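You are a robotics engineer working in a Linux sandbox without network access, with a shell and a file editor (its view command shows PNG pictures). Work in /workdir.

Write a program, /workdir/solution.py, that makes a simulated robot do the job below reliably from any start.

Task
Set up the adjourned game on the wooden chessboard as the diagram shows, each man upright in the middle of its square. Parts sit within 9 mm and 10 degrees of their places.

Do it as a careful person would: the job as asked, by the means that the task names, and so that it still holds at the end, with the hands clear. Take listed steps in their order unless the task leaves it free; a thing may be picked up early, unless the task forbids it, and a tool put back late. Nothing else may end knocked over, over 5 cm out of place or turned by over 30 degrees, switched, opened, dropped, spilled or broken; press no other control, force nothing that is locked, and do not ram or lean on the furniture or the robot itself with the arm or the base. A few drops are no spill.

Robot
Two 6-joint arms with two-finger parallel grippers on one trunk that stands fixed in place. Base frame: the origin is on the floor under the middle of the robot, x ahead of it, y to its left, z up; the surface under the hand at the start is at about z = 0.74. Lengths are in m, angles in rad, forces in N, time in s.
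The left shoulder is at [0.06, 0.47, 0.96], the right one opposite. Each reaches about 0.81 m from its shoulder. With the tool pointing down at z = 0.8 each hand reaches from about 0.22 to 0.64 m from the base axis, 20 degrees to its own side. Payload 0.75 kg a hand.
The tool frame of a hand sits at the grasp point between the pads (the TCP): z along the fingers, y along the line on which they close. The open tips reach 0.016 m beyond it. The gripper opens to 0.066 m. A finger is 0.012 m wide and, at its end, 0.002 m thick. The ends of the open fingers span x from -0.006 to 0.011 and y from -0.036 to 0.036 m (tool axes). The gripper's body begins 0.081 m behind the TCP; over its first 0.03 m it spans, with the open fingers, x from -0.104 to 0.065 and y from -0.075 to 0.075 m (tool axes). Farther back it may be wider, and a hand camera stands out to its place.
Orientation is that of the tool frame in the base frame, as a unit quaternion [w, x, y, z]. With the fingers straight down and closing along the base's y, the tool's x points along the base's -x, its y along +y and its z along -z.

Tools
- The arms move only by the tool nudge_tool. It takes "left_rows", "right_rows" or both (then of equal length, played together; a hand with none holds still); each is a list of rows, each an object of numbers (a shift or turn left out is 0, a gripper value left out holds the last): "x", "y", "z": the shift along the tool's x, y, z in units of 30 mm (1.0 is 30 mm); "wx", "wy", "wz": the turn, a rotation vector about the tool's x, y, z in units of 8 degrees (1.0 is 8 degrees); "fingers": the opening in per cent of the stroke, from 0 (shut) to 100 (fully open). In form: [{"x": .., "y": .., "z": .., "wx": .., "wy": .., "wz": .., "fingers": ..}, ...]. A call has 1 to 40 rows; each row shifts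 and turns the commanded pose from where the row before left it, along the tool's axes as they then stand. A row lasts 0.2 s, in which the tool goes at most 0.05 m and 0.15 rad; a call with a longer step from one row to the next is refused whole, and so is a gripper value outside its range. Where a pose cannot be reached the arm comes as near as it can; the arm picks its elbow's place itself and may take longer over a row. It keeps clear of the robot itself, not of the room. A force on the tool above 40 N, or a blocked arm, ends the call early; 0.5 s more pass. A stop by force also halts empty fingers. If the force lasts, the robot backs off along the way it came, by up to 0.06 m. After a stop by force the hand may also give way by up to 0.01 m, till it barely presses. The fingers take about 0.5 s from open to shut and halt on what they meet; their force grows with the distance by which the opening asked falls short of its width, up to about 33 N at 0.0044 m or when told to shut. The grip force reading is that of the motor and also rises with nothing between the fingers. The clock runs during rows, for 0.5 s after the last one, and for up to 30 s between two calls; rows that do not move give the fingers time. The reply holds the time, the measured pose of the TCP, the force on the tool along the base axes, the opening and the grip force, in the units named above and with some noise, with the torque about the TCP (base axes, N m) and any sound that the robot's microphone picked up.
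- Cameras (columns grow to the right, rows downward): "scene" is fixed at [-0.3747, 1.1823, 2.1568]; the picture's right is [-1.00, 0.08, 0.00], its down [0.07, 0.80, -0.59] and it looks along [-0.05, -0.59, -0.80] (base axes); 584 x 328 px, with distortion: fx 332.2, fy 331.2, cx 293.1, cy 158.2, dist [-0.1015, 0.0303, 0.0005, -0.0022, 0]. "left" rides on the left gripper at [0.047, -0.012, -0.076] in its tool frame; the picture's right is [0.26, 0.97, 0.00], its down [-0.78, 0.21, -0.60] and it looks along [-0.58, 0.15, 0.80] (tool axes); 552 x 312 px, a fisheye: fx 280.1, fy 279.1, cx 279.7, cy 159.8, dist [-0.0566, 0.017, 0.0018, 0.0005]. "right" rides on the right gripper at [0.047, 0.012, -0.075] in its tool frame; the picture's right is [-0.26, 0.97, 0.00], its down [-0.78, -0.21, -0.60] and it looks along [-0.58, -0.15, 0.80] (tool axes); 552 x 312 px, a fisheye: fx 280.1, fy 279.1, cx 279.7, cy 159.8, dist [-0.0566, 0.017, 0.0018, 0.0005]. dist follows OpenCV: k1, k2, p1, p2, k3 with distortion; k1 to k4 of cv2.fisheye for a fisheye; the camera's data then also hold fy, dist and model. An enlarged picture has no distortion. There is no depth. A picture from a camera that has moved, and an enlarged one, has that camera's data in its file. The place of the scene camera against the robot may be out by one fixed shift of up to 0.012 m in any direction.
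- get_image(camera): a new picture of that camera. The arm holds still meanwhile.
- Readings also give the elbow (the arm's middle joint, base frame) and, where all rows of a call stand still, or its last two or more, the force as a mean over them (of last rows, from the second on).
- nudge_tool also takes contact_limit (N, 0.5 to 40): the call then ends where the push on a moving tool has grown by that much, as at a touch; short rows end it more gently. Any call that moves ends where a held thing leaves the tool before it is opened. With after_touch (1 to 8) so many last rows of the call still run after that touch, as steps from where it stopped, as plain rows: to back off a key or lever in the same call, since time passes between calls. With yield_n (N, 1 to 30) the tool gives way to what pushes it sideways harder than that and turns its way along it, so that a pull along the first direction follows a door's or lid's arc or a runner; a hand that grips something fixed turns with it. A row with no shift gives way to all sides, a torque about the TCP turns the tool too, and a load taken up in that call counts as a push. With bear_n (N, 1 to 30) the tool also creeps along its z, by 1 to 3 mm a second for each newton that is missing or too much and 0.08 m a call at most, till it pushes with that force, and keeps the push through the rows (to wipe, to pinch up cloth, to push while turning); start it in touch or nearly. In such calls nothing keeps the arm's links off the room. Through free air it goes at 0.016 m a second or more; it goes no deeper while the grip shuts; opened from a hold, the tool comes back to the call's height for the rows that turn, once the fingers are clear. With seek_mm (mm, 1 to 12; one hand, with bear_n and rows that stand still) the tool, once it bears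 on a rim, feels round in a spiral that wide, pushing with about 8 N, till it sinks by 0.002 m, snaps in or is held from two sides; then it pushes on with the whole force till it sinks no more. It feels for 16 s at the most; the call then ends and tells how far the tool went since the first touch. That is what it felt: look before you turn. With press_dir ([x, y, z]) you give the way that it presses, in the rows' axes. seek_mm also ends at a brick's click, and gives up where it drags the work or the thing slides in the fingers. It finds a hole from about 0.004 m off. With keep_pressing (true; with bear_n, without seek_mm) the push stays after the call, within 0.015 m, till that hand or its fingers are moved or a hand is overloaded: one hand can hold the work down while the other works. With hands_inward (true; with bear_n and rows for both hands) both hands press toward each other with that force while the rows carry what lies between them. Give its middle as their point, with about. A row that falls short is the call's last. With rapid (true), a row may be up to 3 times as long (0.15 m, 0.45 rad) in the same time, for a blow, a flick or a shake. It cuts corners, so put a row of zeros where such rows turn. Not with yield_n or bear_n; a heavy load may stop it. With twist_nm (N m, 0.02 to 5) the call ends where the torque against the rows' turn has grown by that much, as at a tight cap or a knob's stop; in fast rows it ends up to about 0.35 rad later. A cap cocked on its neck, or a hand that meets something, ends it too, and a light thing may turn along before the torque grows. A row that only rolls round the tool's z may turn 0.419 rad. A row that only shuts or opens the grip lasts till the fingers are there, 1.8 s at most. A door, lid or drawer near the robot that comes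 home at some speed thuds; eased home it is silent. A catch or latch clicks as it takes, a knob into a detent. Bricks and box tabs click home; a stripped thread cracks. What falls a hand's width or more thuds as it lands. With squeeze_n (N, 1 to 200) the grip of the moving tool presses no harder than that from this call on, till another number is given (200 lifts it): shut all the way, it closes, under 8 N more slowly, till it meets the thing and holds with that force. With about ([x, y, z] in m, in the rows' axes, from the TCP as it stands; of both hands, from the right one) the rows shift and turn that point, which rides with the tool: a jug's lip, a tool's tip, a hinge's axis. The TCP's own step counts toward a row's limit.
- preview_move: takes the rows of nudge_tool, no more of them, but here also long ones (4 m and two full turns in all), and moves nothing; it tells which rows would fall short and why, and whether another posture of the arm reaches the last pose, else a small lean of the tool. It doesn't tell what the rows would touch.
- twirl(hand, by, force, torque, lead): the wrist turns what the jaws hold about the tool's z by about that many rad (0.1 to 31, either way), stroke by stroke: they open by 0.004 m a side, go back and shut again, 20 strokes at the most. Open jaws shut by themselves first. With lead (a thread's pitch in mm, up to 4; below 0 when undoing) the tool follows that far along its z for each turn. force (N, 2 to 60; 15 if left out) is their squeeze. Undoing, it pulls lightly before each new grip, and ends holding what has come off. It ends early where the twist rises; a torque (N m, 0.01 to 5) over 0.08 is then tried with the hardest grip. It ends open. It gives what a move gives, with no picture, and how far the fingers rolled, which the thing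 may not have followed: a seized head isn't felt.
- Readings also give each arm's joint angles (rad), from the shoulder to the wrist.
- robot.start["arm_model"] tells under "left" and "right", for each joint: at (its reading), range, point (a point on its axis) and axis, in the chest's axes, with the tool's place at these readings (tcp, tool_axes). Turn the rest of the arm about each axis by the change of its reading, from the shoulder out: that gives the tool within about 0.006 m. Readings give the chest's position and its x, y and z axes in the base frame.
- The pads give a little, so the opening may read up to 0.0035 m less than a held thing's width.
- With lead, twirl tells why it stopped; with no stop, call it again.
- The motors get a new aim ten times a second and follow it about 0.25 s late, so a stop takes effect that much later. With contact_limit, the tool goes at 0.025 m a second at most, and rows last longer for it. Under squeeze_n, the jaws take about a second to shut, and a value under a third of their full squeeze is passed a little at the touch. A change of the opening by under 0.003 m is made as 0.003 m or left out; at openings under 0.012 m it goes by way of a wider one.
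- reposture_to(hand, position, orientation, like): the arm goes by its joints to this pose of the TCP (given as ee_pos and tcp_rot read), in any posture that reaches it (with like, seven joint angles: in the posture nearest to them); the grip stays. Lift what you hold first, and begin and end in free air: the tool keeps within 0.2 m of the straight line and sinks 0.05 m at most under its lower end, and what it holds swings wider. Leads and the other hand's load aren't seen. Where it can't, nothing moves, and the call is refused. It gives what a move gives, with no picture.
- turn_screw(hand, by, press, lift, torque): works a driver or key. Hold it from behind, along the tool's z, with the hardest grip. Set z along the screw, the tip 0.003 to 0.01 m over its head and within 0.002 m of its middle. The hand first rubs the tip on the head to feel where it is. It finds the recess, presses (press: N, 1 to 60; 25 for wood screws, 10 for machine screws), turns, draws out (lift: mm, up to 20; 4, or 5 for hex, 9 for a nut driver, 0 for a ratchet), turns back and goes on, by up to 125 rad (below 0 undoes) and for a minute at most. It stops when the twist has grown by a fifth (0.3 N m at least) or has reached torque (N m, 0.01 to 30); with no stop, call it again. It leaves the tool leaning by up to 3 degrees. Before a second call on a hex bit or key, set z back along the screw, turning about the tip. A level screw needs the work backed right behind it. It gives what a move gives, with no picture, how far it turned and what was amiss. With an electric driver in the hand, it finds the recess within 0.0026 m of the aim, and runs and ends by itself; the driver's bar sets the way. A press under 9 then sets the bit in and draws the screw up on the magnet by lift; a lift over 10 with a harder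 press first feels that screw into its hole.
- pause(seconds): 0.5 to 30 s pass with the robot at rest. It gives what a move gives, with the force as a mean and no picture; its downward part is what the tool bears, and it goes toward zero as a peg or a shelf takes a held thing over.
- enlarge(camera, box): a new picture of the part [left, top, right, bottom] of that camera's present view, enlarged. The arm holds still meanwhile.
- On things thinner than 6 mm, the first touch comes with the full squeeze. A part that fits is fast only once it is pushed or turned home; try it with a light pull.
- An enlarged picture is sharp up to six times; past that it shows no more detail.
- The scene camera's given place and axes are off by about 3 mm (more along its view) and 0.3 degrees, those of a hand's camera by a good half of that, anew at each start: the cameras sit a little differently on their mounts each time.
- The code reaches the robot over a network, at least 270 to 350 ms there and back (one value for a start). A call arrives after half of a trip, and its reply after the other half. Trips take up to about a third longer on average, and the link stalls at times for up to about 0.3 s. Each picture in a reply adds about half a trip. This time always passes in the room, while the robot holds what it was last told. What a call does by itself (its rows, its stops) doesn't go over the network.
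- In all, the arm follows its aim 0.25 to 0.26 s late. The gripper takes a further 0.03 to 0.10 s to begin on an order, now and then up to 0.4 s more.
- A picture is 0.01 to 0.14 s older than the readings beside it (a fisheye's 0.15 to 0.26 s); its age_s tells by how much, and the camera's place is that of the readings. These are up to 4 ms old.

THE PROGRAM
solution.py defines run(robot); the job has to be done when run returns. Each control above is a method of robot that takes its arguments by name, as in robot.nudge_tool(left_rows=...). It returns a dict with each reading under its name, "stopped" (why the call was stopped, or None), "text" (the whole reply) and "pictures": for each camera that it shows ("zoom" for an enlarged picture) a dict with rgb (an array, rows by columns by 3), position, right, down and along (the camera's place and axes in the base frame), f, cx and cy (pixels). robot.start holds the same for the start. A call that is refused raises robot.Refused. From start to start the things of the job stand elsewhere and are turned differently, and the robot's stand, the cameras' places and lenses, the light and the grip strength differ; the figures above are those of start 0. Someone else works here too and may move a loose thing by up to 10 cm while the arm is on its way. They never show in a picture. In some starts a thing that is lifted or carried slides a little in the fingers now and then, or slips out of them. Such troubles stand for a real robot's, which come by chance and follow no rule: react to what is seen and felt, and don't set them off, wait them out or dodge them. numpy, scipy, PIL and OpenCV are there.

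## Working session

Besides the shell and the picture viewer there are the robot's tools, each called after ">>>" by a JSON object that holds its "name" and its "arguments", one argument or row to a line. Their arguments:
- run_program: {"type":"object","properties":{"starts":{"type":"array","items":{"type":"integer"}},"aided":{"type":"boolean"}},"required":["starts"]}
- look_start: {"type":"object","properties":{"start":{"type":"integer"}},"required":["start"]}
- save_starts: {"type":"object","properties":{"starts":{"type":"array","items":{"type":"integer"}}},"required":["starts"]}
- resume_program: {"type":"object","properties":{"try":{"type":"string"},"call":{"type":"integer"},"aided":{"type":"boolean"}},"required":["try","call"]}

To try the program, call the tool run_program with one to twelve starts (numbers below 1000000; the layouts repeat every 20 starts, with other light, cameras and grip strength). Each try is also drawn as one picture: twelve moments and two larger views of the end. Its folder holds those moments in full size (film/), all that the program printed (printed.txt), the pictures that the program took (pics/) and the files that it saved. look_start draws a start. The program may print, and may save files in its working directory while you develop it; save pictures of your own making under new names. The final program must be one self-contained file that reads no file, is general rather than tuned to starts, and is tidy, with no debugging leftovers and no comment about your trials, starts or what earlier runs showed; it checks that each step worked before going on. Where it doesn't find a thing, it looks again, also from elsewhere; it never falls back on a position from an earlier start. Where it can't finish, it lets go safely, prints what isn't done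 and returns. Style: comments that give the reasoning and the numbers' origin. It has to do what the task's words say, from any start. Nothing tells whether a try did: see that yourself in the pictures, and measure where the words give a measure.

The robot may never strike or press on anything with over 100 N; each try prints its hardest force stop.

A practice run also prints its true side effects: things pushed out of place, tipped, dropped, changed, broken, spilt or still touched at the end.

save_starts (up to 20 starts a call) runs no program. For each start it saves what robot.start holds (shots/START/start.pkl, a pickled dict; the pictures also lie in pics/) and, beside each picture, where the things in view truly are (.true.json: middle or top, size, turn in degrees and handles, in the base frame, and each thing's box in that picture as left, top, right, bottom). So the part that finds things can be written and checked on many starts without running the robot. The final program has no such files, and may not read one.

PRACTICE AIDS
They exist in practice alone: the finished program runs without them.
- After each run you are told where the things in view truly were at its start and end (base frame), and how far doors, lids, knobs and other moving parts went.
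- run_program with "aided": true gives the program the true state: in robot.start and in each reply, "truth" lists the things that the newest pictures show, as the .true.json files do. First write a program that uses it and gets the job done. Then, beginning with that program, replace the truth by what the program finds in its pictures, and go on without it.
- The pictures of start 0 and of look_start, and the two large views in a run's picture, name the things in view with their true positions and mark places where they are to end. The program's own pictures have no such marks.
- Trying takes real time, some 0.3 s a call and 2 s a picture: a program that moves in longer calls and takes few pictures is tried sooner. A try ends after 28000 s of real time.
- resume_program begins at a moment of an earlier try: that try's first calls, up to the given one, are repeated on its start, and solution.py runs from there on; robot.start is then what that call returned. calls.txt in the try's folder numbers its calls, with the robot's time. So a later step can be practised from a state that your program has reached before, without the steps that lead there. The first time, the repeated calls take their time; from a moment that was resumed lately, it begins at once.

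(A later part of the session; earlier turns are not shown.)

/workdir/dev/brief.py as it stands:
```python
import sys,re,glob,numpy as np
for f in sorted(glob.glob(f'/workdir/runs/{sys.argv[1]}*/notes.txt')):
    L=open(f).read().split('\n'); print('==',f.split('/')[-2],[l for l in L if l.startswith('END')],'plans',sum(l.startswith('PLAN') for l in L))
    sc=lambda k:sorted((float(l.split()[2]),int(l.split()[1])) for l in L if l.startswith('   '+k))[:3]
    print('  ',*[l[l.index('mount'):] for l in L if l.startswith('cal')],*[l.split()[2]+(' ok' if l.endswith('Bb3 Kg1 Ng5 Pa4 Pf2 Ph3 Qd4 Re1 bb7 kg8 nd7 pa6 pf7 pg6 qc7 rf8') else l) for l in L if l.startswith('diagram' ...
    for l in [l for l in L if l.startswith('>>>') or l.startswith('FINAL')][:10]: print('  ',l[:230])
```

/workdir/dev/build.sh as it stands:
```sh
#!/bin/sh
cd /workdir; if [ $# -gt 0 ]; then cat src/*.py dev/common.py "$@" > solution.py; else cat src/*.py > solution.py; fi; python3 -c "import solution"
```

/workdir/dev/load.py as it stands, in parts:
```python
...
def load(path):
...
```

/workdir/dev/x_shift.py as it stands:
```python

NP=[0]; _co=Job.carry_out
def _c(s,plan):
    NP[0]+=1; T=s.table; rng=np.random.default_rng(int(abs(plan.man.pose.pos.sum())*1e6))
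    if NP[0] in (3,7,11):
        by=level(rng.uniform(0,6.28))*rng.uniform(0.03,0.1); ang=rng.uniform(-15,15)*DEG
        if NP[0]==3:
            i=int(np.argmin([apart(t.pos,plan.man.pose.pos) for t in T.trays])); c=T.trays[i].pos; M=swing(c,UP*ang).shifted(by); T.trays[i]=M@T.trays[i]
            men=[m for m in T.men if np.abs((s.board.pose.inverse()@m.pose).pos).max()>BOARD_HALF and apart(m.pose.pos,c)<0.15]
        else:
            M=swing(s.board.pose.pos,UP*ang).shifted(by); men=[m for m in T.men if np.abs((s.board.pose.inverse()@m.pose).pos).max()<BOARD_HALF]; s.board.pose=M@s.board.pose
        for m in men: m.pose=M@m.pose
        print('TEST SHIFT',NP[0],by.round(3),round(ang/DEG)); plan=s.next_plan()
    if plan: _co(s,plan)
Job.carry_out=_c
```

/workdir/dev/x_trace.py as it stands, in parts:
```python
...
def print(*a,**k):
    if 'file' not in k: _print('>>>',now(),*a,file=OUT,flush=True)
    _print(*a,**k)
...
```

>>> {"name": "run_program", "arguments": {
  "starts": [212,213,214,215,216,217,218,219]
}}

```text
start 212: the program ran to its end; ended at 933 s after 422 calls; force stops 0; side effects: none; picture: runs/024_start212/film.png
truly, at the start (base frame, m): wooden chessboard middle [0.437, -0.057, 0.746], turned -87.0 degrees; white wooden king middle [0.355, 0.182, 0.778], turned -102.0 degrees; white wooden queen middle [0.399, 0.244, 0.774], turned 119.0 degrees; white wooden rook middle [0.343, 0.233, 0.765], turned -69.0 degrees; white wooden bishop middle [0.461, 0.245, 0.77], turned -138.0 degrees; white wooden knight middle [0.463, 0.194, 0.767], turned 43.0 degrees; white wooden pawn middle [0.41, 0.187, 0.762], turned 121.0 degrees; white wooden pawn middle [0.519, 0.198, 0.762], turned -134.0 degrees; white wooden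 pawn middle [0.511, 0.249, 0.762], turned -152.0 degrees; black wooden king middle [0.379, -0.388, 0.778], turned -175.0 degrees; black wooden queen middle [0.488, -0.386, 0.774], turned 16.0 degrees; black wooden rook middle [0.545, -0.332, 0.765], turned -126.0 degrees; black wooden bishop middle [0.435, -0.334, 0.77], turned -132.0 degrees; black wooden knight middle [0.485, -0.337, 0.767], turned 89.0 degrees; black wooden pawn middle [0.431, -0.392, 0.762], turned -89.0 degrees; black wooden pawn middle [0.542, -0.386, 0.762], turned -151.0 degrees
truly, at the end (base frame, m): wooden chessboard middle [0.437, -0.057, 0.746], turned -87.0 degrees; white wooden king middle [0.309, -0.159, 0.786], turned -178.0 degrees; white wooden queen middle [0.418, -0.039, 0.782], turned 51.0 degrees; white wooden rook middle [0.308, -0.085, 0.773], turned -57.0 degrees; white wooden bishop middle [0.376, 0.036, 0.778], turned -167.0 degrees; white wooden knight middle [0.462, -0.151, 0.775], turned 16.0 degrees; white wooden pawn middle [0.388, -0.193, 0.77], turned 91.0 degrees; white wooden pawn middle [0.346, -0.12, 0.77], turned -179.0 degrees; white wooden pawn middle [0.411, 0.075, 0.77], turned -167.0 degrees; black wooden king middle [0.576, -0.146, 0.786], turned -71.0 degrees; black wooden queen middle [0.529, 0.004, 0.782], turned 91.0 degrees; black wooden rook middle [0.574, -0.107, 0.773], turned -126.0 degrees; black wooden bishop middle [0.527, 0.043, 0.778], turned -88.0 degrees; black wooden knight middle [0.531, -0.033, 0.775], turned 61.0 degrees; black wooden pawn middle [0.499, -0.149, 0.77], turned -44.0 degrees; black wooden pawn middle [0.485, 0.077, 0.77], turned -115.0 degrees

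start 213: the program ran to its end; ended at 1006 s after 452 calls; force stops 0; side effects: none; picture: runs/024_start213/film.png
truly, at the start (base frame, m): wooden chessboard middle [0.436, -0.023, 0.746], turned -90.0 degrees; white wooden king middle [0.353, 0.235, 0.778], turned -108.0 degrees; white wooden queen middle [0.402, 0.291, 0.774], turned 114.0 degrees; white wooden rook middle [0.346, 0.286, 0.765], turned -75.0 degrees; white wooden bishop middle [0.464, 0.286, 0.77], turned -143.0 degrees; white wooden knight middle [0.462, 0.236, 0.767], turned 37.0 degrees; white wooden pawn middle [0.408, 0.233, 0.762], turned 116.0 degrees; white wooden pawn middle [0.518, 0.234, 0.762], turned -140.0 degrees; white wooden pawn middle [0.515, 0.285, 0.762], turned -157.0 degrees; black wooden king middle [0.379, -0.301, 0.778], turned -175.0 degrees; black wooden queen middle [0.488, -0.3, 0.774], turned 16.0 degrees; black wooden rook middle [0.545, -0.246, 0.765], turned -126.0 degrees; black wooden bishop middle [0.435, -0.248, 0.77], turned -132.0 degrees; black wooden knight middle [0.484, -0.251, 0.767], turned 88.0 degrees; black wooden pawn middle [0.43, -0.305, 0.762], turned -89.0 degrees; black wooden pawn middle [0.541, -0.3, 0.762], turned -151.0 degrees
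truly, at the end (base frame, m): wooden chessboard middle [0.436, -0.023, 0.746], turned -90.0 degrees; white wooden king middle [0.305, -0.119, 0.786], turned -93.0 degrees; white wooden queen middle [0.417, -0.004, 0.782], turned 83.0 degrees; white wooden rook middle [0.304, -0.042, 0.773], turned -89.0 degrees; white wooden bishop middle [0.379, 0.072, 0.778], turned -158.0 degrees; white wooden knight middle [0.456, -0.118, 0.775], turned 0.0 degrees; white wooden pawn middle [0.38, -0.157, 0.77], turned 88.0 degrees; white wooden pawn middle [0.341, -0.079, 0.77], turned -140.0 degrees; white wooden pawn middle [0.417, 0.111, 0.77], turned -173.0 degrees; black wooden king middle [0.569, -0.119, 0.786], turned 168.0 degrees; black wooden queen middle [0.53, 0.034, 0.782], turned 16.0 degrees; black wooden bishop middle [0.531, 0.073, 0.778], turned -132.0 degrees; black wooden knight middle [0.531, -0.005, 0.775], turned -165.0 degrees; black wooden pawn middle [0.494, 0.112, 0.77], turned -38.0 degrees; black wooden pawn middle [0.492, -0.119, 0.77], turned 170.0 degrees; white chessmen tray middle [0.433, 0.261, 0.747], turned -89.0 degrees
the black pawn is not seen at [ 0.428 -0.304  0.746]; looking again

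start 214: the program ran to its end; ended at 915 s after 423 calls; force stops 0; side effects: none; picture: runs/024_start214/film.png
truly, at the start (base frame, m): wooden chessboard middle [0.422, -0.124, 0.746], turned -90.0 degrees; white wooden king middle [0.358, 0.145, 0.778], turned -111.0 degrees; white wooden queen middle [0.41, 0.199, 0.774], turned 111.0 degrees; white wooden rook middle [0.354, 0.197, 0.765], turned -78.0 degrees; white wooden bishop middle [0.472, 0.191, 0.77], turned -146.0 degrees; white wooden knight middle [0.467, 0.141, 0.767], turned 35.0 degrees; white wooden pawn middle [0.413, 0.141, 0.762], turned 113.0 degrees; white wooden pawn middle [0.523, 0.137, 0.762], turned -143.0 degrees; white wooden pawn middle [0.522, 0.188, 0.762], turned -160.0 degrees; black wooden king middle [0.371, -0.43, 0.778], turned -174.0 degrees; black wooden queen middle [0.48, -0.426, 0.774], turned 17.0 degrees; black wooden rook middle [0.537, -0.371, 0.765], turned -125.0 degrees; black wooden bishop middle [0.426, -0.375, 0.77], turned -131.0 degrees; black wooden knight middle [0.476, -0.377, 0.767], turned 90.0 degrees; black wooden pawn middle [0.423, -0.433, 0.762], turned -88.0 degrees; black wooden pawn middle [0.534, -0.425, 0.762], turned -150.0 degrees
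truly, at the end (base frame, m): wooden chessboard middle [0.422, -0.124, 0.746], turned -90.0 degrees; white wooden king middle [0.29, -0.222, 0.786], turned -80.0 degrees; white wooden queen middle [0.404, -0.106, 0.782], turned 139.0 degrees; white wooden rook middle [0.289, -0.145, 0.773], turned -62.0 degrees; white wooden bishop middle [0.364, -0.027, 0.778], turned -176.0 degrees; white wooden knight middle [0.441, -0.22, 0.775], turned 1.0 degrees; white wooden pawn middle [0.403, 0.009, 0.77], turned 80.0 degrees; white wooden pawn middle [0.365, -0.258, 0.77], turned 171.0 degrees; white wooden pawn middle [0.329, -0.181, 0.77], turned 173.0 degrees; black wooden king middle [0.555, -0.219, 0.786], turned -114.0 degrees; black wooden queen middle [0.517, -0.068, 0.782], turned 107.0 degrees; black wooden rook middle [0.556, -0.181, 0.773], turned -109.0 degrees; black wooden bishop middle [0.518, -0.029, 0.778], turned -147.0 degrees; black wooden knight middle [0.517, -0.105, 0.775], turned 90.0 degrees; black wooden pawn middle [0.518, -0.18, 0.77], turned -87.0 degrees; black wooden pawn middle [0.48, -0.22, 0.77], turned -120.0 degrees

start 215: the program ran to its end; ended at 938 s after 412 calls; force stops 0; side effects: none; picture: runs/024_start215/film.png
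truly, at the start (base frame, m): wooden chessboard middle [0.348, -0.07, 0.746], turned -91.0 degrees; white wooden king middle [0.288, 0.169, 0.778], turned -102.0 degrees; white wooden queen middle [0.331, 0.23, 0.774], turned 120.0 degrees; white wooden rook middle [0.276, 0.219, 0.765], turned -69.0 degrees; white wooden bishop middle [0.394, 0.232, 0.77], turned -137.0 degrees; white wooden knight middle [0.396, 0.181, 0.767], turned 43.0 degrees; white wooden pawn middle [0.343, 0.173, 0.762], turned 122.0 degrees; white wooden pawn middle [0.452, 0.186, 0.762], turned -134.0 degrees; white wooden pawn middle [0.444, 0.236, 0.762], turned -151.0 degrees; black wooden king middle [0.293, -0.364, 0.778], turned -179.0 degrees; black wooden queen middle [0.402, -0.368, 0.774], turned 12.0 degrees; black wooden rook middle [0.462, -0.318, 0.765], turned -129.0 degrees; black wooden bishop middle [0.352, -0.314, 0.77], turned -136.0 degrees; black wooden knight middle [0.401, -0.319, 0.767], turned 85.0 degrees; black wooden pawn middle [0.344, -0.37, 0.762], turned -92.0 degrees; black wooden pawn middle [0.455, -0.371, 0.762], turned -154.0 degrees
truly, at the end (base frame, m): wooden chessboard middle [0.348, -0.07, 0.746], turned -91.0 degrees; white wooden king middle [0.215, -0.163, 0.786], turned -102.0 degrees; white wooden queen middle [0.331, -0.051, 0.782], turned 105.0 degrees; white wooden rook middle [0.215, -0.086, 0.773], turned -38.0 degrees; white wooden bishop middle [0.295, 0.025, 0.778], turned -167.0 degrees; white wooden knight middle [0.366, -0.165, 0.775], turned 0.0 degrees; white wooden pawn middle [0.289, -0.202, 0.77], turned 92.0 degrees; white wooden pawn middle [0.254, -0.126, 0.77], turned -134.0 degrees; white wooden pawn middle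 [0.333, 0.062, 0.77], turned -166.0 degrees; black wooden king middle [0.481, -0.168, 0.786], turned -149.0 degrees; black wooden queen middle [0.444, -0.016, 0.782], turned 42.0 degrees; black wooden rook middle [0.481, -0.13, 0.773], turned -115.0 degrees; black wooden bishop middle [0.445, 0.022, 0.778], turned -15.0 degrees; black wooden knight middle [0.442, -0.054, 0.775], turned 90.0 degrees; black wooden pawn middle [0.407, 0.062, 0.77], turned -137.0 degrees; black wooden pawn middle [0.441, -0.13, 0.77], turned -153.0 degrees
something seems to stand at [ 0.327 -0.332  0.74 ]; looking again

start 216: the program ran to its end; ended at 936 s after 414 calls; force stops 0; side effects: none; picture: runs/024_start216/film.png
truly, at the start (base frame, m): wooden chessboard middle [0.39, -0.021, 0.746], turned -89.0 degrees; white wooden king middle [0.316, 0.25, 0.778], turned -109.0 degrees; white wooden queen middle [0.367, 0.306, 0.774], turned 112.0 degrees; white wooden rook middle [0.311, 0.301, 0.765], turned -76.0 degrees; white wooden bishop middle [0.429, 0.299, 0.77], turned -145.0 degrees; white wooden knight middle [0.425, 0.249, 0.767], turned 36.0 degrees; white wooden pawn middle [0.371, 0.248, 0.762], turned 114.0 degrees; white wooden pawn middle [0.481, 0.246, 0.762], turned -141.0 degrees; black wooden king middle [0.304, -0.332, 0.778], turned -175.0 degrees; black wooden queen middle [0.413, -0.329, 0.774], turned 16.0 degrees; black wooden rook middle [0.47, -0.275, 0.765], turned -125.0 degrees; black wooden bishop middle [0.36, -0.278, 0.77], turned -132.0 degrees; black wooden knight middle [0.409, -0.28, 0.767], turned 89.0 degrees; black wooden pawn middle [0.356, -0.335, 0.762], turned -88.0 degrees; black wooden pawn middle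 [0.467, -0.329, 0.762], turned -150.0 degrees; black wooden pawn middle [0.299, -0.283, 0.762], turned 171.0 degrees
truly, at the end (base frame, m): wooden chessboard middle [0.39, -0.021, 0.746], turned -89.0 degrees; white wooden king middle [0.259, -0.12, 0.786], turned -92.0 degrees; white wooden queen middle [0.371, -0.002, 0.782], turned 83.0 degrees; white wooden rook middle [0.258, -0.043, 0.773], turned -106.0 degrees; white wooden bishop middle [0.333, 0.073, 0.778], turned -167.0 degrees; white wooden knight middle [0.411, -0.116, 0.775], turned -45.0 degrees; white wooden pawn middle [0.337, -0.157, 0.77], turned 144.0 degrees; white wooden pawn middle [0.296, -0.079, 0.77], turned -157.0 degrees; white wooden pawn middle [0.37, 0.111, 0.77], turned -174.0 degrees; black wooden king middle [0.525, -0.116, 0.786], turned 170.0 degrees; black wooden queen middle [0.484, 0.035, 0.782], turned 121.0 degrees; black wooden rook middle [0.522, -0.078, 0.773], turned -140.0 degrees; black wooden bishop middle [0.483, 0.076, 0.778], turned -116.0 degrees; black wooden knight middle [0.485, -0.001, 0.775], turned 75.0 degrees; black wooden pawn middle [0.443, 0.114, 0.77], turned -56.0 degrees; black wooden pawn middle [0.485, -0.078, 0.77], turned -165.0 degrees
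the black pawn is not seen at [ 0.359 -0.334  0.746]; looking again

start 217: the program ran to its end; ended at 888 s after 398 calls; force stops 0; side effects: none; picture: runs/024_start217/film.png
truly, at the start (base frame, m): wooden chessboard middle [0.428, -0.006, 0.746], turned -86.0 degrees; white wooden king middle [0.341, 0.247, 0.778], turned -107.0 degrees; white wooden queen middle [0.389, 0.305, 0.774], turned 115.0 degrees; white wooden rook middle [0.333, 0.298, 0.765], turned -73.0 degrees; white wooden bishop middle [0.451, 0.301, 0.77], turned -142.0 degrees; white wooden knight middle [0.45, 0.251, 0.767], turned 39.0 degrees; white wooden pawn middle [0.396, 0.247, 0.762], turned 117.0 degrees; white wooden pawn middle [0.506, 0.251, 0.762], turned -138.0 degrees; white wooden pawn middle [0.502, 0.302, 0.762], turned -156.0 degrees; black wooden king middle [0.345, -0.318, 0.778], turned -175.0 degrees; black wooden queen middle [0.454, -0.315, 0.774], turned 16.0 degrees; black wooden rook middle [0.511, -0.26, 0.765], turned -125.0 degrees; black wooden bishop middle [0.401, -0.263, 0.77], turned -132.0 degrees; black wooden knight middle [0.45, -0.266, 0.767], turned 89.0 degrees; black wooden pawn middle [0.397, -0.321, 0.762], turned -88.0 degrees; black wooden pawn middle [0.508, -0.314, 0.762], turned -150.0 degrees
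truly, at the end (base frame, m): wooden chessboard middle [0.428, -0.006, 0.746], turned -86.0 degrees; white wooden king middle [0.301, -0.109, 0.786], turned -92.0 degrees; white wooden queen middle [0.409, 0.012, 0.782], turned 85.0 degrees; white wooden rook middle [0.296, -0.034, 0.773], turned -88.0 degrees; white wooden bishop middle [0.364, 0.085, 0.778], turned -157.0 degrees; white wooden knight middle [0.453, -0.1, 0.775], turned -45.0 degrees; white wooden pawn middle [0.379, -0.142, 0.77], turned 147.0 degrees; white wooden pawn middle [0.335, -0.068, 0.77], turned -168.0 degrees; white wooden pawn middle [0.401, 0.126, 0.77], turned -171.0 degrees; black wooden king middle [0.569, -0.092, 0.786], turned -85.0 degrees; black wooden queen middle [0.517, 0.055, 0.782], turned 91.0 degrees; black wooden rook middle [0.564, -0.056, 0.773], turned -124.0 degrees; black wooden bishop middle [0.515, 0.095, 0.778], turned -102.0 degrees; black wooden knight middle [0.522, 0.02, 0.775], turned -150.0 degrees; black wooden pawn middle [0.476, 0.13, 0.77], turned -43.0 degrees; black wooden pawn middle [0.527, -0.057, 0.77], turned -120.0 degrees

start 218: the program ran to its end; ended at 851 s after 405 calls; force stops 0; side effects: none; picture: runs/024_start218/film.png
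truly, at the start (base frame, m): wooden chessboard middle [0.399, -0.013, 0.746], turned -87.0 degrees; white wooden king middle [0.335, 0.256, 0.778], turned -112.0 degrees; white wooden rook middle [0.332, 0.308, 0.765], turned -79.0 degrees; white wooden knight middle [0.444, 0.25, 0.767], turned 33.0 degrees; white wooden pawn middle [0.499, 0.245, 0.762], turned -144.0 degrees; white wooden pawn middle [0.5, 0.296, 0.762], turned -161.0 degrees; black wooden king middle [0.369, -0.334, 0.778], turned -173.0 degrees; black wooden queen middle [0.478, -0.328, 0.774], turned 18.0 degrees; black wooden rook middle [0.533, -0.272, 0.765], turned -124.0 degrees; black wooden bishop middle [0.423, -0.278, 0.77], turned -130.0 degrees; black wooden knight middle [0.473, -0.279, 0.767], turned 91.0 degrees; black wooden pawn middle [0.421, -0.336, 0.762], turned -87.0 degrees; black wooden pawn middle [0.531, -0.326, 0.762], turned -149.0 degrees; black wooden pawn middle [0.362, -0.285, 0.762], turned 172.0 degrees; black chessmen tray middle [0.449, -0.305, 0.747], turned -87.0 degrees; white chessmen tray middle [0.417, 0.277, 0.747], turned -93.0 degrees
truly, at the end (base frame, m): wooden chessboard middle [0.399, -0.013, 0.746], turned -87.0 degrees; white wooden king middle [0.272, -0.114, 0.786], turned -96.0 degrees; white wooden queen middle [0.379, 0.005, 0.782], turned 79.0 degrees; white wooden rook middle [0.267, -0.037, 0.773], turned -109.0 degrees; white wooden bishop middle [0.338, 0.079, 0.778], turned -177.0 degrees; white wooden knight middle [0.425, -0.108, 0.775], turned -45.0 degrees; white wooden pawn middle [0.349, -0.15, 0.77], turned 123.0 degrees; white wooden pawn middle [0.307, -0.074, 0.77], turned -173.0 degrees; white wooden pawn middle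 [0.375, 0.118, 0.77], turned -178.0 degrees; black wooden king middle [0.537, -0.103, 0.786], turned 171.0 degrees; black wooden queen middle [0.491, 0.047, 0.782], turned 17.0 degrees; black wooden rook middle [0.535, -0.064, 0.773], turned -109.0 degrees; black wooden bishop middle [0.49, 0.086, 0.778], turned -116.0 degrees; black wooden knight middle [0.494, 0.01, 0.775], turned 75.0 degrees; black wooden pawn middle [0.45, 0.122, 0.77], turned -28.0 degrees; black wooden pawn middle [0.461, -0.106, 0.77], turned -119.0 degrees

start 219: the program ran to its end; ended at 904 s after 400 calls; force stops 0; side effects: none; picture: runs/024_start219/film.png
truly, at the start (base frame, m): wooden chessboard middle [0.44, -0.011, 0.746], turned -92.0 degrees; white wooden king middle [0.359, 0.254, 0.778], turned -114.0 degrees; white wooden queen middle [0.414, 0.304, 0.774], turned 107.0 degrees; white wooden rook middle [0.358, 0.305, 0.765], turned -81.0 degrees; white wooden bishop middle [0.476, 0.292, 0.77], turned -150.0 degrees; white wooden knight middle [0.467, 0.242, 0.767], turned 31.0 degrees; white wooden pawn middle [0.413, 0.246, 0.762], turned 109.0 degrees; white wooden pawn middle [0.523, 0.235, 0.762], turned -146.0 degrees; white wooden pawn middle [0.525, 0.286, 0.762], turned -164.0 degrees; black wooden king middle [0.361, -0.301, 0.778], turned -177.0 degrees; black wooden queen middle [0.47, -0.303, 0.774], turned 14.0 degrees; black wooden rook middle [0.529, -0.251, 0.765], turned -128.0 degrees; black wooden bishop middle [0.418, -0.25, 0.77], turned -134.0 degrees; black wooden knight middle [0.468, -0.254, 0.767], turned 87.0 degrees; black wooden pawn middle [0.412, -0.307, 0.762], turned -91.0 degrees; black wooden pawn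 middle [0.523, -0.305, 0.762], turned -153.0 degrees
truly, at the end (base frame, m): wooden chessboard middle [0.44, -0.011, 0.746], turned -92.0 degrees; white wooden king middle [0.304, -0.103, 0.786], turned 155.0 degrees; white wooden queen middle [0.421, 0.008, 0.782], turned 92.0 degrees; white wooden rook middle [0.305, -0.025, 0.773], turned -96.0 degrees; white wooden bishop middle [0.386, 0.086, 0.778], turned -180.0 degrees; white wooden knight middle [0.457, -0.109, 0.775], turned -61.0 degrees; white wooden pawn middle [0.38, -0.144, 0.77], turned 139.0 degrees; white wooden pawn middle [0.344, -0.066, 0.77], turned -176.0 degrees; white wooden pawn middle [0.425, 0.121, 0.77], turned 166.0 degrees; black wooden king middle [0.569, -0.11, 0.786], turned 167.0 degrees; black wooden queen middle [0.536, 0.042, 0.782], turned 14.0 degrees; black wooden rook middle [0.571, -0.072, 0.773], turned -128.0 degrees; black wooden bishop middle [0.538, 0.079, 0.778], turned -120.0 degrees; black wooden knight middle [0.538, 0.006, 0.775], turned 60.0 degrees; black wooden pawn middle [0.499, 0.12, 0.77], turned -60.0 degrees; black wooden pawn middle [0.535, -0.07, 0.77], turned 178.0 degrees
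```

```bash
cd /workdir; python3 dev/brief.py 024; ls shots/0 shots/0/pics start0 start0/pics; python3 - <<'EOF'
import json,glob
f=sorted(glob.glob('/workdir/shots/0/pics/*scene*.true.json'))[0]
d=json.load(open(f))
L=d if isinstance(d,list) else d.get('things',d)
for t in L:
    if 'knight' in str(t) or 'board' in str(t): print(t)
EOF
```

```text
== 024_start212 ['END 933.1 real 1556 cpu 216 140 pics 282 calls'] plans 19
   mount [ -1.7 0.5 -0.5 ] 8 mount [ -2.5 -1.3 -1.0 ] 7 4 ok locate [(0.49, 65), (0.49, 95), (0.52, 44)] inhand [(0.5, 117), (0.51, 46), (0.52, 56)] survey ['0.69', '0.59', '0.51', '0.58', '0.48', '0.56']
   FINAL Pa4:0.6 pa6:3.1 Bb3:0.8 bb7:0.2 qc7:1.1 Qd4:0.3 nd7:0.8 Re1:2.9 Pf2:1.4 pf7:1.5 rf8:0.7 Kg1:0.6 Ng5:0.7 pg6:0.7 kg8:0.9 Ph3:0.1
== 024_start213 ['END 1006.2 real 1571 cpu 240 152 pics 300 calls'] plans 21
   mount [ 0.9 0.6 -2.0 ] 8 mount [ -1.7 -0.4 0.5 ] 8 4 ok locate [(0.1, 76), (0.45, 36), (0.48, 31)] inhand [(0.49, 48), (0.54, 43), (0.55, 47)] survey ['0.70', '0.59', '0.69', '0.47', '0.56', '0.45', '0.56']
   >>> 482.6 the black pawn is not seen at [ 0.428 -0.304  0.746]; looking again
   FINAL Pa4:0.8 pa6:1.5 Bb3:0.1 bb7:1.1 qc7:1.1 Qd4:0.5 nd7:1.5 Re1:0.3 Pf2:0.8 pf7:1.2 rf8:1.8 Kg1:2.0 Ng5:0.8 pg6:2.2 kg8:1.3 Ph3:1.0
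== 024_start214 ['END 914.9 real 1462 cpu 195 141 pics 282 calls'] plans 19
   mount [ 0.4 -0.4 -1.1 ] 8 mount [ 1.0 0.7 -2.1 ] 8 4 ok locate [(0.53, 46), (0.53, 111), (0.56, 54)] inhand [(0.36, 82), (0.49, 117), (0.5, 118)] survey ['0.68', '0.57', '0.50', '0.56', '0.47', '0.52']
   FINAL Pa4:1.4 pa6:1.5 Bb3:1.7 bb7:1.4 qc7:2.5 Qd4:2.1 nd7:1.5 Re1:1.7 Pf2:1.8 pf7:0.8 rf8:1.7 Kg1:2.1 Ng5:1.2 pg6:1.4 kg8:1.4 Ph3:1.3
== 024_start215 ['END 937.8 real 1575 cpu 213 141 pics 271 calls'] plans 19
   mount [ 0.5 1.0 -0.8 ] 8 mount [ -0.0 0.2 0.1 ] 8 4 ok locate [(0.53, 96), (0.53, 124), (0.55, 91)] inhand [(0.48, 103), (0.5, 123), (0.51, 97)] survey ['0.66', '0.55', '0.55', '0.53', '0.53', '0.48', '0.56']
   >>> 322.5 something seems to stand at [ 0.327 -0.332  0.74 ]; looking again
   FINAL Pa4:2.0 pa6:0.6 Bb3:1.8 bb7:1.9 qc7:1.3 Qd4:0.8 nd7:2.0 Re1:0.5 Pf2:1.6 pf7:1.5 rf8:0.8 Kg1:1.8 Ng5:0.2 pg6:0.5 kg8:1.2 Ph3:0.1
== 024_start216 ['END 935.7 real 1540 cpu 249 142 pics 272 calls'] plans 19
   mount [ -1.0 0.0 -1.8 ] 8 mount [ 0.6 0.6 0.5 ] 8 4 ok locate [(0.12, 71), (0.46, 31), (0.49, 97)] inhand [(0.52, 47), (0.52, 109), (0.54, 118)] survey ['0.69', '0.54', '0.61', '0.56', '0.54', '0.53', '0.54']
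   >>> 433.7 the black pawn is not seen at [ 0.359 -0.334  0.746]; looking again
   FINAL Pa4:1.2 pa6:2.8 Bb3:0.4 bb7:1.5 qc7:2.9 Qd4:0.5 nd7:0.9 Re1:1.1 Pf2:0.4 pf7:1.3 rf8:2.9 Kg1:1.9 Ng5:0.5 pg6:0.9 kg8:1.4 Ph3:2.9
== 024_start217 ['END 887.5 real 1437 cpu 202 136 pics 262 calls'] plans 18
   mount [ 0.5 0.3 -2.6 ] 8 mount [ 2.1 -0.3 -1.4 ] 7 4 ok locate [(0.48, 91), (0.52, 94), (0.54, 36)] inhand [(0.51, 112), (0.52, 43), (0.52, 87)] survey ['0.65', '0.58', '0.55', '0.60', '0.52', '0.55']
   FINAL Pa4:1.2 pa6:0.6 Bb3:0.5 bb7:1.6 qc7:3.1 Qd4:1.1 nd7:1.2 Re1:0.8 Pf2:2.5 pf7:0.9 rf8:2.2 Kg1:1.0 Ng5:0.9 pg6:0.7 kg8:1.5 Ph3:1.5
== 024_start218 ['END 850.4 real 1372 cpu 202 136 pics 269 calls'] plans 18
   mount [ 0.8 -0.8 -1.3 ] 8 mount [ 0.8 0.4 -2.1 ] 8 4 ok locate [(0.46, 31), (0.5, 91), (0.51, 36)] inhand [(0.51, 93), (0.51, 112), (0.53, 42)] survey ['0.71', '0.60', '0.45', '0.54', '0.43', '0.45']
   FINAL Pa4:1.1 pa6:1.1 Bb3:0.5 bb7:1.2 qc7:1.5 Qd4:0.8 nd7:1.0 Re1:1.9 Pf2:0.4 pf7:3.0 rf8:0.5 Kg1:0.8 Ng5:1.8 pg6:0.7 kg8:1.6 Ph3:1.6
== 024_start219 ['END 903.8 real 1536 cpu 217 136 pics 264 calls'] plans 18
   mount [ -2.4 0.9 1.1 ] 8 mount [ 2.6 1.7 -3.4 ] 8 4 ok locate [(0.49, 91), (0.53, 30), (0.54, 31)] inhand [(0.49, 107), (0.5, 47), (0.52, 42)] survey ['0.66', '0.55', '0.58', '0.55', '0.57', '0.61']
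   FINAL Pa4:1.2 pa6:1.9 Bb3:0.3 bb7:1.8 qc7:1.2 Qd4:0.7 nd7:2.8 Re1:1.9 Pf2:0.6 pf7:2.4 rf8:0.7 Kg1:0.7 Ng5:1.9 pg6:2.1 kg8:0.8 Ph3:2.0
shots/0:
pics
start.pkl

shots/0/pics:
000_left.json
000_left.png
000_left.true.json
000_right.json
000_right.png
000_right.true.json
000_scene.json
000_scene.png
000_scene.true.json

start0:
pics

start0/pics:
000_left.json
000_left.png
000_right.json
000_right.png
000_scene.json
000_scene.png
{'name': 'wooden chessboard', 'centre': [0.362, -0.104, 0.746], 'size': [0.34, 0.34, 0.013], 'yaw': -91.0, 'tilt': 0, 'foot_top_z': [0.74, 0.753], 'box': [109, 108, 176, 156]}
{'name': 'white wooden knight', 'centre': [0.422, 0.169, 0.767], 'size': [0.024, 0.024, 0.044], 'yaw': 37.0, 'tilt': 0, 'foot_top_z': [0.745, 0.789], 'box': [121, 165, 127, 173]}
{'name': 'black wooden knight', 'centre': [0.389, -0.35, 0.767], 'size': [0.024, 0.024, 0.044], 'yaw': 88.0, 'tilt': 0, 'foot_top_z': [0.745, 0.789]}
```

View /workdir/runs/024_start215/film.png

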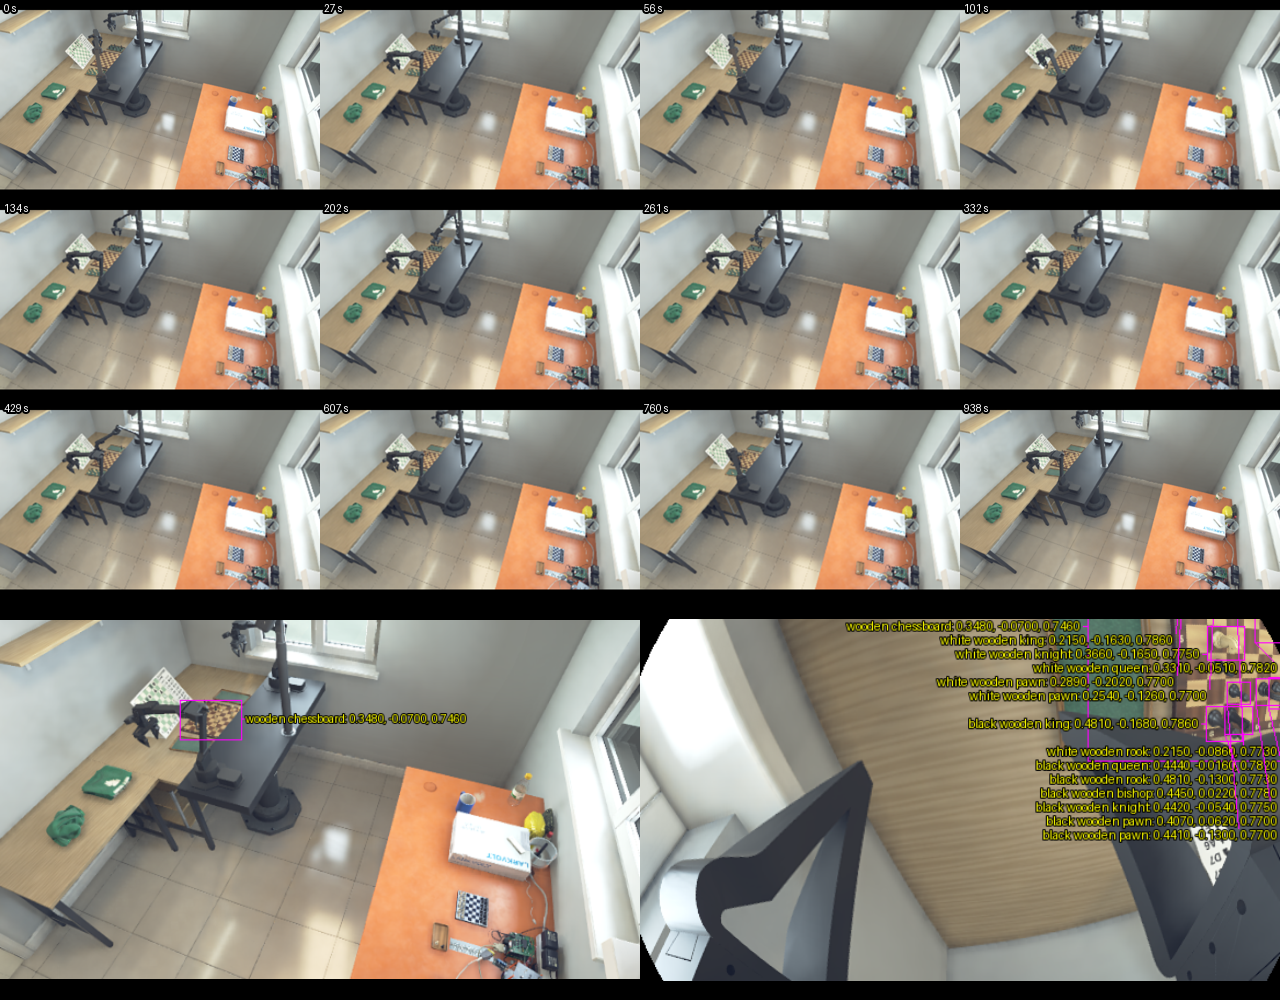

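```bash
cd /workdir && grep -n -B5 -A22 ">>>" runs/024_start215/notes.txt | cut -c1-200; grep PLAN runs/024_start215/notes.txt | cut -c1-150; grep -B4 -A3 "inhand 82" runs/024_start214/notes.txt; dev/build.sh dev/x_trace.py dev/x_shift.py
```

```text
38-   inhand 52 0.73 op 11.2 head [ 3.9 0.1 11.1 ] turn [ 0.5 -1.0 -0.0 ] tilt 1 
39-   inhand 53 0.76 op 11.2 head [ 2.9 -0.3 11.8 ] turn [ -0.5 0.2 -0.0 ] tilt 1 
40-   locate 54 0.83 [ -0.8 -1.0 ] 
41-PLAN 314.0 black pawn right  effort 1.5 [ 336.1 -367.4 745.2 ] to [ 1.5 3.5 ] tilt 0 lean 20 20 twist 70 -13 cpu 1
42-   locate 55 0.61 [ -0.1 0.8 ] 
43:>>> 322.5 something seems to stand at [ 0.327 -0.332  0.74 ]; looking again
44-survey 346.1 pic 59 [ 333.7 -386.3 753.2 ] cpu 16 k:0.67 p:0.64 n:0.55 missing  n 16
45-PLAN 346.1 black pawn right  effort 1.6 [ 336.0 -367.6 745.2 ] to [ 1.5 3.5 ] tilt 0 lean 20 20 twist 70 -13 cpu 1
46-   locate 60 0.68 [ -0.3 0.7 ] 
47-   locate 61 0.59 [ 0.2 0.3 ] 
48-   shut 11.2 of 12.2 head at [ 2.6 -0.9 10.9 ]
49-   inhand 62 0.69 op 11.2 head [ 3.1 -0.1 10.4 ] turn [ -0.3 1.4 0.1 ] tilt 1 
50-   inhand 63 0.66 op 11.2 head [ 3.0 0.0 10.9 ] turn [ 0.4 -0.1 -0.1 ] tilt 1 
51-   locate 64 0.72 [ 1.2 1.1 ] 
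52-PLAN 400.5 black knight right  effort 0.9 [ 327.1 -337.7 745.2 ] to [ 2.5 0.5 ] tilt 0 lean -0 -0 twist 42 41 cpu 1
53-   locate 65 0.68 [ -0.2 0.5 ] 
54-   locate 66 0.57 [ 0.1 0.2 ] 
55-   shut 9.0 of 9.6 head at [ 2.6 -0.5 11.3 ]
56-   inhand 67 0.65 op 9.0 head [ 2.4 0.0 11.0 ] turn [ -0.6 -0.8 -1.3 ] tilt 1 
57-   inhand 68 0.68 op 9.0 head [ 1.6 -0.0 11.7 ] turn [ 0.3 1.3 0.2 ] tilt 2 
58-   locate 69 0.67 [ -1.4 -1.2 ] 
59-PLAN 431.5 black king right  effort 0.2 [ 284.6 -361.1 745.2 ] to [ 3.5 -2.5 ] tilt 0 lean -0 -0 twist 4 23 cpu 1
60-   locate 70 0.81 [ -0.0 0.0 ] 
61-   locate 71 0.72 [ 0.0 0.2 ] 
62-   shut 14.6 of 16.0 head at [ 4.0 -0.5 11.6 ]
63-   inhand 72 0.57 op 14.6 head [ 2.9 0.1 12.2 ] turn [ -0.4 -0.0 0.0 ] tilt 1 
64-   inhand 73 0.73 op 14.6 head [ 2.5 -0.2 12.9 ] turn [ -0.2 0.2 0.0 ] tilt 1 
65-   locate 74 0.80 [ 1.9 -0.1 ] 
PLAN 134.1 black queen right  effort 0.3 [ 393.2 -365.1 745.2 ] to [ 2.5 1.5 ] tilt 0 lean 10 10 twist -2 -6 cpu 1
PLAN 196.2 black bishop right  effort 1.5 [ 343.2 -310.7 745.2 ] to [ 2.5 2.5 ] tilt 0 lean 20 20 twist -59 37 cpu 1
PLAN 227.4 black rook right  effort 0.2 [ 453.7 -314.4 745.2 ] to [ 3.5 -1.5 ] tilt 0 lean -0 -0 twist 8 5 cpu 1
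PLAN 255.4 black pawn right  effort 0.2 [ 282.2 -311.9 745.2 ] to [ 1.5 -2.5 ] tilt 0 lean -0 -0 twist 24 2 cpu 1
PLAN 286.8 black pawn right  effort 0.4 [ 446.7 -367.9 745.2 ] to [ 2.5 -1.5 ] tilt 0 lean -0 -0 twist 0 -28 cpu 1
PLAN 314.0 black pawn right  effort 1.5 [ 336.1 -367.4 745.2 ] to [ 1.5 3.5 ] tilt 0 lean 20 20 twist 70 -13 cpu 1
PLAN 346.1 black pawn right  effort 1.6 [ 336.0 -367.6 745.2 ] to [ 1.5 3.5 ] tilt 0 lean 20 20 twist 70 -13 cpu 1
PLAN 400.5 black knight right  effort 0.9 [ 327.1 -337.7 745.2 ] to [ 2.5 0.5 ] tilt 0 lean -0 -0 twist 42 41 cpu 1
PLAN 431.5 black king right  effort 0.2 [ 284.6 -361.1 745.2 ] to [ 3.5 -2.5 ] tilt 0 lean -0 -0 twist 4 23 cpu 1
PLAN 465.4 white rook left  effort 0.6 [ 267.0 222.2 745.2 ] to [ -3.5 -0.5 ] tilt 0 lean -0 -0 twist 5 60 cpu 2
PLAN 500.2 white queen left  effort 0.3 [ 322.4 233.7 745.2 ] to [ -0.5 0.5 ] tilt 0 lean 10 10 twist -3 3 cpu 2
PLAN 529.9 white pawn left  effort 3.3 [ 333.9 176.9 745.2 ] to [ -1.5 3.0 ] tilt 0 lean -0 -0 twist 2 2 cpu 10
PLAN 566.6 white pawn right  effort 0.1 [ 286.0 48.8 753.2 ] to [ -1.5 -3.5 ] tilt 0 lean -0 -0 twist 9 9 cpu 2
PLAN 601.7 white pawn left  effort 1.4 [ 442.9 189.6 745.2 ] to [ -2.5 -1.5 ] tilt 0 lean 20 20 twist -39 -2 cpu 2
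PLAN 636.3 white pawn left  effort 0.2 [ 434.3 240.0 745.2 ] to [ -0.5 3.5 ] tilt 0 lean -0 -0 twist -13 -3 cpu 1
PLAN 669.8 white knight left  effort 4.3 [ 387.3 184.8 745.2 ] to [ -1.5 1.5 ] tilt 0 lean -0 -0 twist -98 -10 cpu 6
PLAN 710.2 white knight right  effort 0.4 [ 283.8 -9.4 753.2 ] to [ 0.5 -2.5 ] tilt 0 lean -0 -0 twist 39 -46 cpu 1
PLAN 749.4 white king left  effort 2.5 [ 279.4 172.2 745.2 ] to [ -3.5 -2.5 ] tilt 0 lean 20 20 twist -51 -28 cpu 1
PLAN 786.1 white bishop left  effort 0.1 [ 384.5 235.4 745.2 ] to [ -1.5 2.5 ] tilt 0 lean -0 -0 twist 6 3 cpu 2
PLAN 480.0 white queen left  effort 2.2 [ 411.8 197.6 745.7 ] to [ -0.5 0.5 ] tilt 0 lean 30 30 twist -53 -1 cpu 1
   locate 80 0.67 [ 0.2 -0.8 ] 
   locate 81 0.57 [ 0.0 -0.2 ] 
   shut 14.8 of 16.4 head at [ 3.3 -2.1 11.4 ]
   inhand 82 0.36 op 14.8 head [ 4.0 -1.5 10.6 ] turn [ 0.3 -0.0 -0.2 ] tilt 0 
   inhand 83 0.58 op 14.8 head [ 4.4 -0.1 8.1 ] turn [ 1.9 -0.4 -1.1 ] tilt 2 
   locate 84 0.65 [ 2.2 -2.2 ] 
PLAN 512.4 white pawn left  effort 3.3 [ 523.5 134.0 745.7 ] to [ -3.0 3.0 ] tilt 0 lean -0 -0 twist -9 3 cpu 8
```

>>> {"name": "run_program", "arguments": {
  "starts": [1,6,8],
  "aided": true
}}

```text
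start 1: the program ran to its end; ended at 1168 s after 488 calls; force stops 0; side effects: none; picture: runs/025_start1/film.png
truly, at the start (base frame, m): wooden chessboard middle [0.424, -0.007, 0.746], turned -88.0 degrees; white wooden king middle [0.364, 0.234, 0.778], turned -102.0 degrees; white wooden queen middle [0.407, 0.296, 0.774], turned 120.0 degrees; white wooden rook middle [0.352, 0.284, 0.765], turned -68.0 degrees; white wooden bishop middle [0.469, 0.298, 0.77], turned -137.0 degrees; white wooden knight middle [0.473, 0.247, 0.767], turned 44.0 degrees; white wooden pawn middle [0.419, 0.239, 0.762], turned 122.0 degrees; white wooden pawn middle [0.528, 0.252, 0.762], turned -133.0 degrees; white wooden pawn middle [0.519, 0.303, 0.762], turned -151.0 degrees; black wooden king middle [0.377, -0.304, 0.778], turned -179.0 degrees; black wooden queen middle [0.486, -0.309, 0.774], turned 12.0 degrees; black wooden rook middle [0.547, -0.259, 0.765], turned -130.0 degrees; black wooden bishop middle [0.436, -0.254, 0.77], turned -136.0 degrees; black wooden knight middle [0.486, -0.26, 0.767], turned 85.0 degrees; black wooden pawn middle [0.428, -0.311, 0.762], turned -93.0 degrees; black wooden pawn middle [0.539, -0.313, 0.762], turned -155.0 degrees
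truly, at the end (base frame, m): wooden chessboard middle [0.424, -0.007, 0.746], turned -88.0 degrees; white wooden king middle [0.296, -0.109, 0.786], turned -177.0 degrees; white wooden queen middle [0.404, 0.011, 0.782], turned 75.0 degrees; white wooden rook middle [0.291, -0.033, 0.773], turned -83.0 degrees; white wooden bishop middle [0.362, 0.085, 0.778], turned -151.0 degrees; white wooden knight middle [0.449, -0.103, 0.775], turned -45.0 degrees; white wooden pawn middle [0.372, -0.145, 0.77], turned 123.0 degrees; white wooden pawn middle [0.331, -0.068, 0.77], turned -164.0 degrees; white wooden pawn middle [0.401, 0.124, 0.77], turned -166.0 degrees; black wooden king middle [0.561, -0.096, 0.786], turned 166.0 degrees; black wooden queen middle [0.515, 0.052, 0.782], turned -3.0 degrees; black wooden rook middle [0.559, -0.059, 0.773], turned -120.0 degrees; black wooden bishop middle [0.514, 0.092, 0.778], turned -121.0 degrees; black wooden knight middle [0.52, 0.018, 0.775], turned 76.0 degrees; black wooden pawn middle [0.485, -0.1, 0.77], turned -78.0 degrees; black wooden pawn middle [0.476, 0.127, 0.77], turned -152.0 degrees
TEST SHIFT 3 [ 0.001 -0.04   0.   ] 8
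the black king is not seen at [ 0.38  -0.356  0.746]; looking again
TEST SHIFT 7 [-0.013  0.032  0.   ] -11
the board has been moved; looking again
TEST SHIFT 11 [-0.026 -0.037  0.   ] 2
something seems to stand at [ 0.461 -0.136  0.754]; looking again

start 6: the program ran to its end; ended at 1506 s after 613 calls; force stops 0; side effects: none; picture: runs/025_start6/film.png
truly, at the start (base frame, m): wooden chessboard middle [0.374, -0.058, 0.746], turned -86.0 degrees; white wooden king middle [0.299, 0.207, 0.778], turned -104.0 degrees; white wooden queen middle [0.345, 0.267, 0.774], turned 118.0 degrees; white wooden rook middle [0.289, 0.257, 0.765], turned -71.0 degrees; white wooden bishop middle [0.407, 0.266, 0.77], turned -140.0 degrees; white wooden knight middle [0.408, 0.215, 0.767], turned 41.0 degrees; white wooden pawn middle [0.354, 0.209, 0.762], turned 120.0 degrees; white wooden pawn middle [0.464, 0.218, 0.762], turned -136.0 degrees; white wooden pawn middle [0.457, 0.268, 0.762], turned -153.0 degrees; black wooden king middle [0.315, -0.388, 0.778], turned -175.0 degrees; black wooden queen middle [0.424, -0.387, 0.774], turned 16.0 degrees; black wooden rook middle [0.481, -0.333, 0.765], turned -126.0 degrees; black wooden bishop middle [0.371, -0.335, 0.77], turned -132.0 degrees; black wooden knight middle [0.421, -0.337, 0.767], turned 89.0 degrees; black wooden pawn middle [0.367, -0.392, 0.762], turned -89.0 degrees; black wooden pawn middle [0.478, -0.387, 0.762], turned -151.0 degrees
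truly, at the end (base frame, m): wooden chessboard middle [0.374, -0.058, 0.746], turned -86.0 degrees; white wooden king middle [0.249, -0.164, 0.786], turned -180.0 degrees; white wooden queen middle [0.354, -0.042, 0.782], turned 103.0 degrees; white wooden rook middle [0.243, -0.085, 0.773], turned -25.0 degrees; white wooden bishop middle [0.31, 0.033, 0.778], turned -169.0 degrees; white wooden knight middle [0.4, -0.151, 0.775], turned 14.0 degrees; white wooden pawn middle [0.325, -0.196, 0.77], turned 74.0 degrees; white wooden pawn middle [0.281, -0.124, 0.77], turned -151.0 degrees; white wooden pawn middle [0.346, 0.074, 0.77], turned 176.0 degrees; black wooden king middle [0.514, -0.144, 0.786], turned -86.0 degrees; black wooden queen middle [0.464, 0.006, 0.782], turned 90.0 degrees; black wooden rook middle [0.508, -0.108, 0.773], turned -111.0 degrees; black wooden bishop middle [0.463, 0.044, 0.778], turned -13.0 degrees; black wooden knight middle [0.467, -0.032, 0.775], turned 74.0 degrees; black wooden pawn middle [0.421, 0.078, 0.77], turned -134.0 degrees; black wooden pawn middle [0.435, -0.146, 0.77], turned -166.0 degrees
the black knight is not seen at [ 0.424 -0.334  0.745]; looking again
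TEST SHIFT 3 [0.065 0.014 0.   ] 10
the black knight is not seen at [ 0.501 -0.358  0.745]; looking again
TEST SHIFT 7 [-0.026 -0.02   0.   ] -11
TEST SHIFT 11 [-0.003  0.052  0.   ] 14
the board has been moved; looking again
something seems to stand at [ 0.394 -0.175  0.753]; looking again

start 8: the program ran to its end; ended at 1220 s after 553 calls; force stops 0; side effects: none; picture: runs/025_start8/film.png
truly, at the start (base frame, m): wooden chessboard middle [0.423, -0.111, 0.746], turned -91.0 degrees; white wooden king middle [0.335, 0.118, 0.778], turned -107.0 degrees; white wooden queen middle [0.383, 0.176, 0.774], turned 115.0 degrees; white wooden rook middle [0.327, 0.169, 0.765], turned -74.0 degrees; white wooden bishop middle [0.445, 0.172, 0.77], turned -143.0 degrees; white wooden knight middle [0.443, 0.121, 0.767], turned 38.0 degrees; white wooden pawn middle [0.389, 0.118, 0.762], turned 117.0 degrees; white wooden pawn middle [0.5, 0.121, 0.762], turned -139.0 degrees; white wooden pawn middle [0.495, 0.172, 0.762], turned -156.0 degrees; black wooden king middle [0.368, -0.404, 0.778], turned 175.0 degrees; black wooden queen middle [0.476, -0.42, 0.774], turned 6.0 degrees; black wooden rook middle [0.541, -0.376, 0.765], turned -135.0 degrees; black wooden bishop middle [0.432, -0.36, 0.77], turned -142.0 degrees; black wooden knight middle [0.481, -0.37, 0.767], turned 79.0 degrees; black wooden pawn middle [0.419, -0.416, 0.762], turned -98.0 degrees; black wooden pawn middle [0.529, -0.428, 0.762], turned -160.0 degrees
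truly, at the end (base frame, m): wooden chessboard middle [0.423, -0.111, 0.746], turned -91.0 degrees; white wooden king middle [0.29, -0.205, 0.786], turned -167.0 degrees; white wooden queen middle [0.406, -0.093, 0.782], turned 145.0 degrees; white wooden rook middle [0.291, -0.128, 0.773], turned -164.0 degrees; white wooden bishop middle [0.368, -0.015, 0.778], turned -158.0 degrees; white wooden knight middle [0.441, -0.207, 0.775], turned 0.0 degrees; white wooden pawn middle [0.365, -0.246, 0.77], turned 133.0 degrees; white wooden pawn middle [0.326, -0.166, 0.77], turned -124.0 degrees; white wooden pawn middle [0.408, 0.02, 0.77], turned -171.0 degrees; black wooden king middle [0.555, -0.209, 0.786], turned -94.0 degrees; black wooden queen middle [0.519, -0.057, 0.782], turned 21.0 degrees; black wooden rook middle [0.555, -0.17, 0.773], turned -165.0 degrees; black wooden bishop middle [0.521, -0.017, 0.778], turned -65.0 degrees; black wooden knight middle [0.518, -0.094, 0.775], turned 91.0 degrees; black wooden pawn middle [0.516, -0.17, 0.77], turned -113.0 degrees; black wooden pawn middle [0.478, -0.209, 0.77], turned 169.0 degrees
TEST SHIFT 3 [0.077 0.056 0.   ] -7
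the black pawn is not seen at [ 0.45  -0.288  0.745]; looking again
the black rook is not seen at [ 0.617 -0.33   0.745]; looking again
TEST SHIFT 7 [-0.016 -0.048  0.   ] 1
TEST SHIFT 11 [-0.011  0.076  0.   ] 3
the board has been moved; looking again
```

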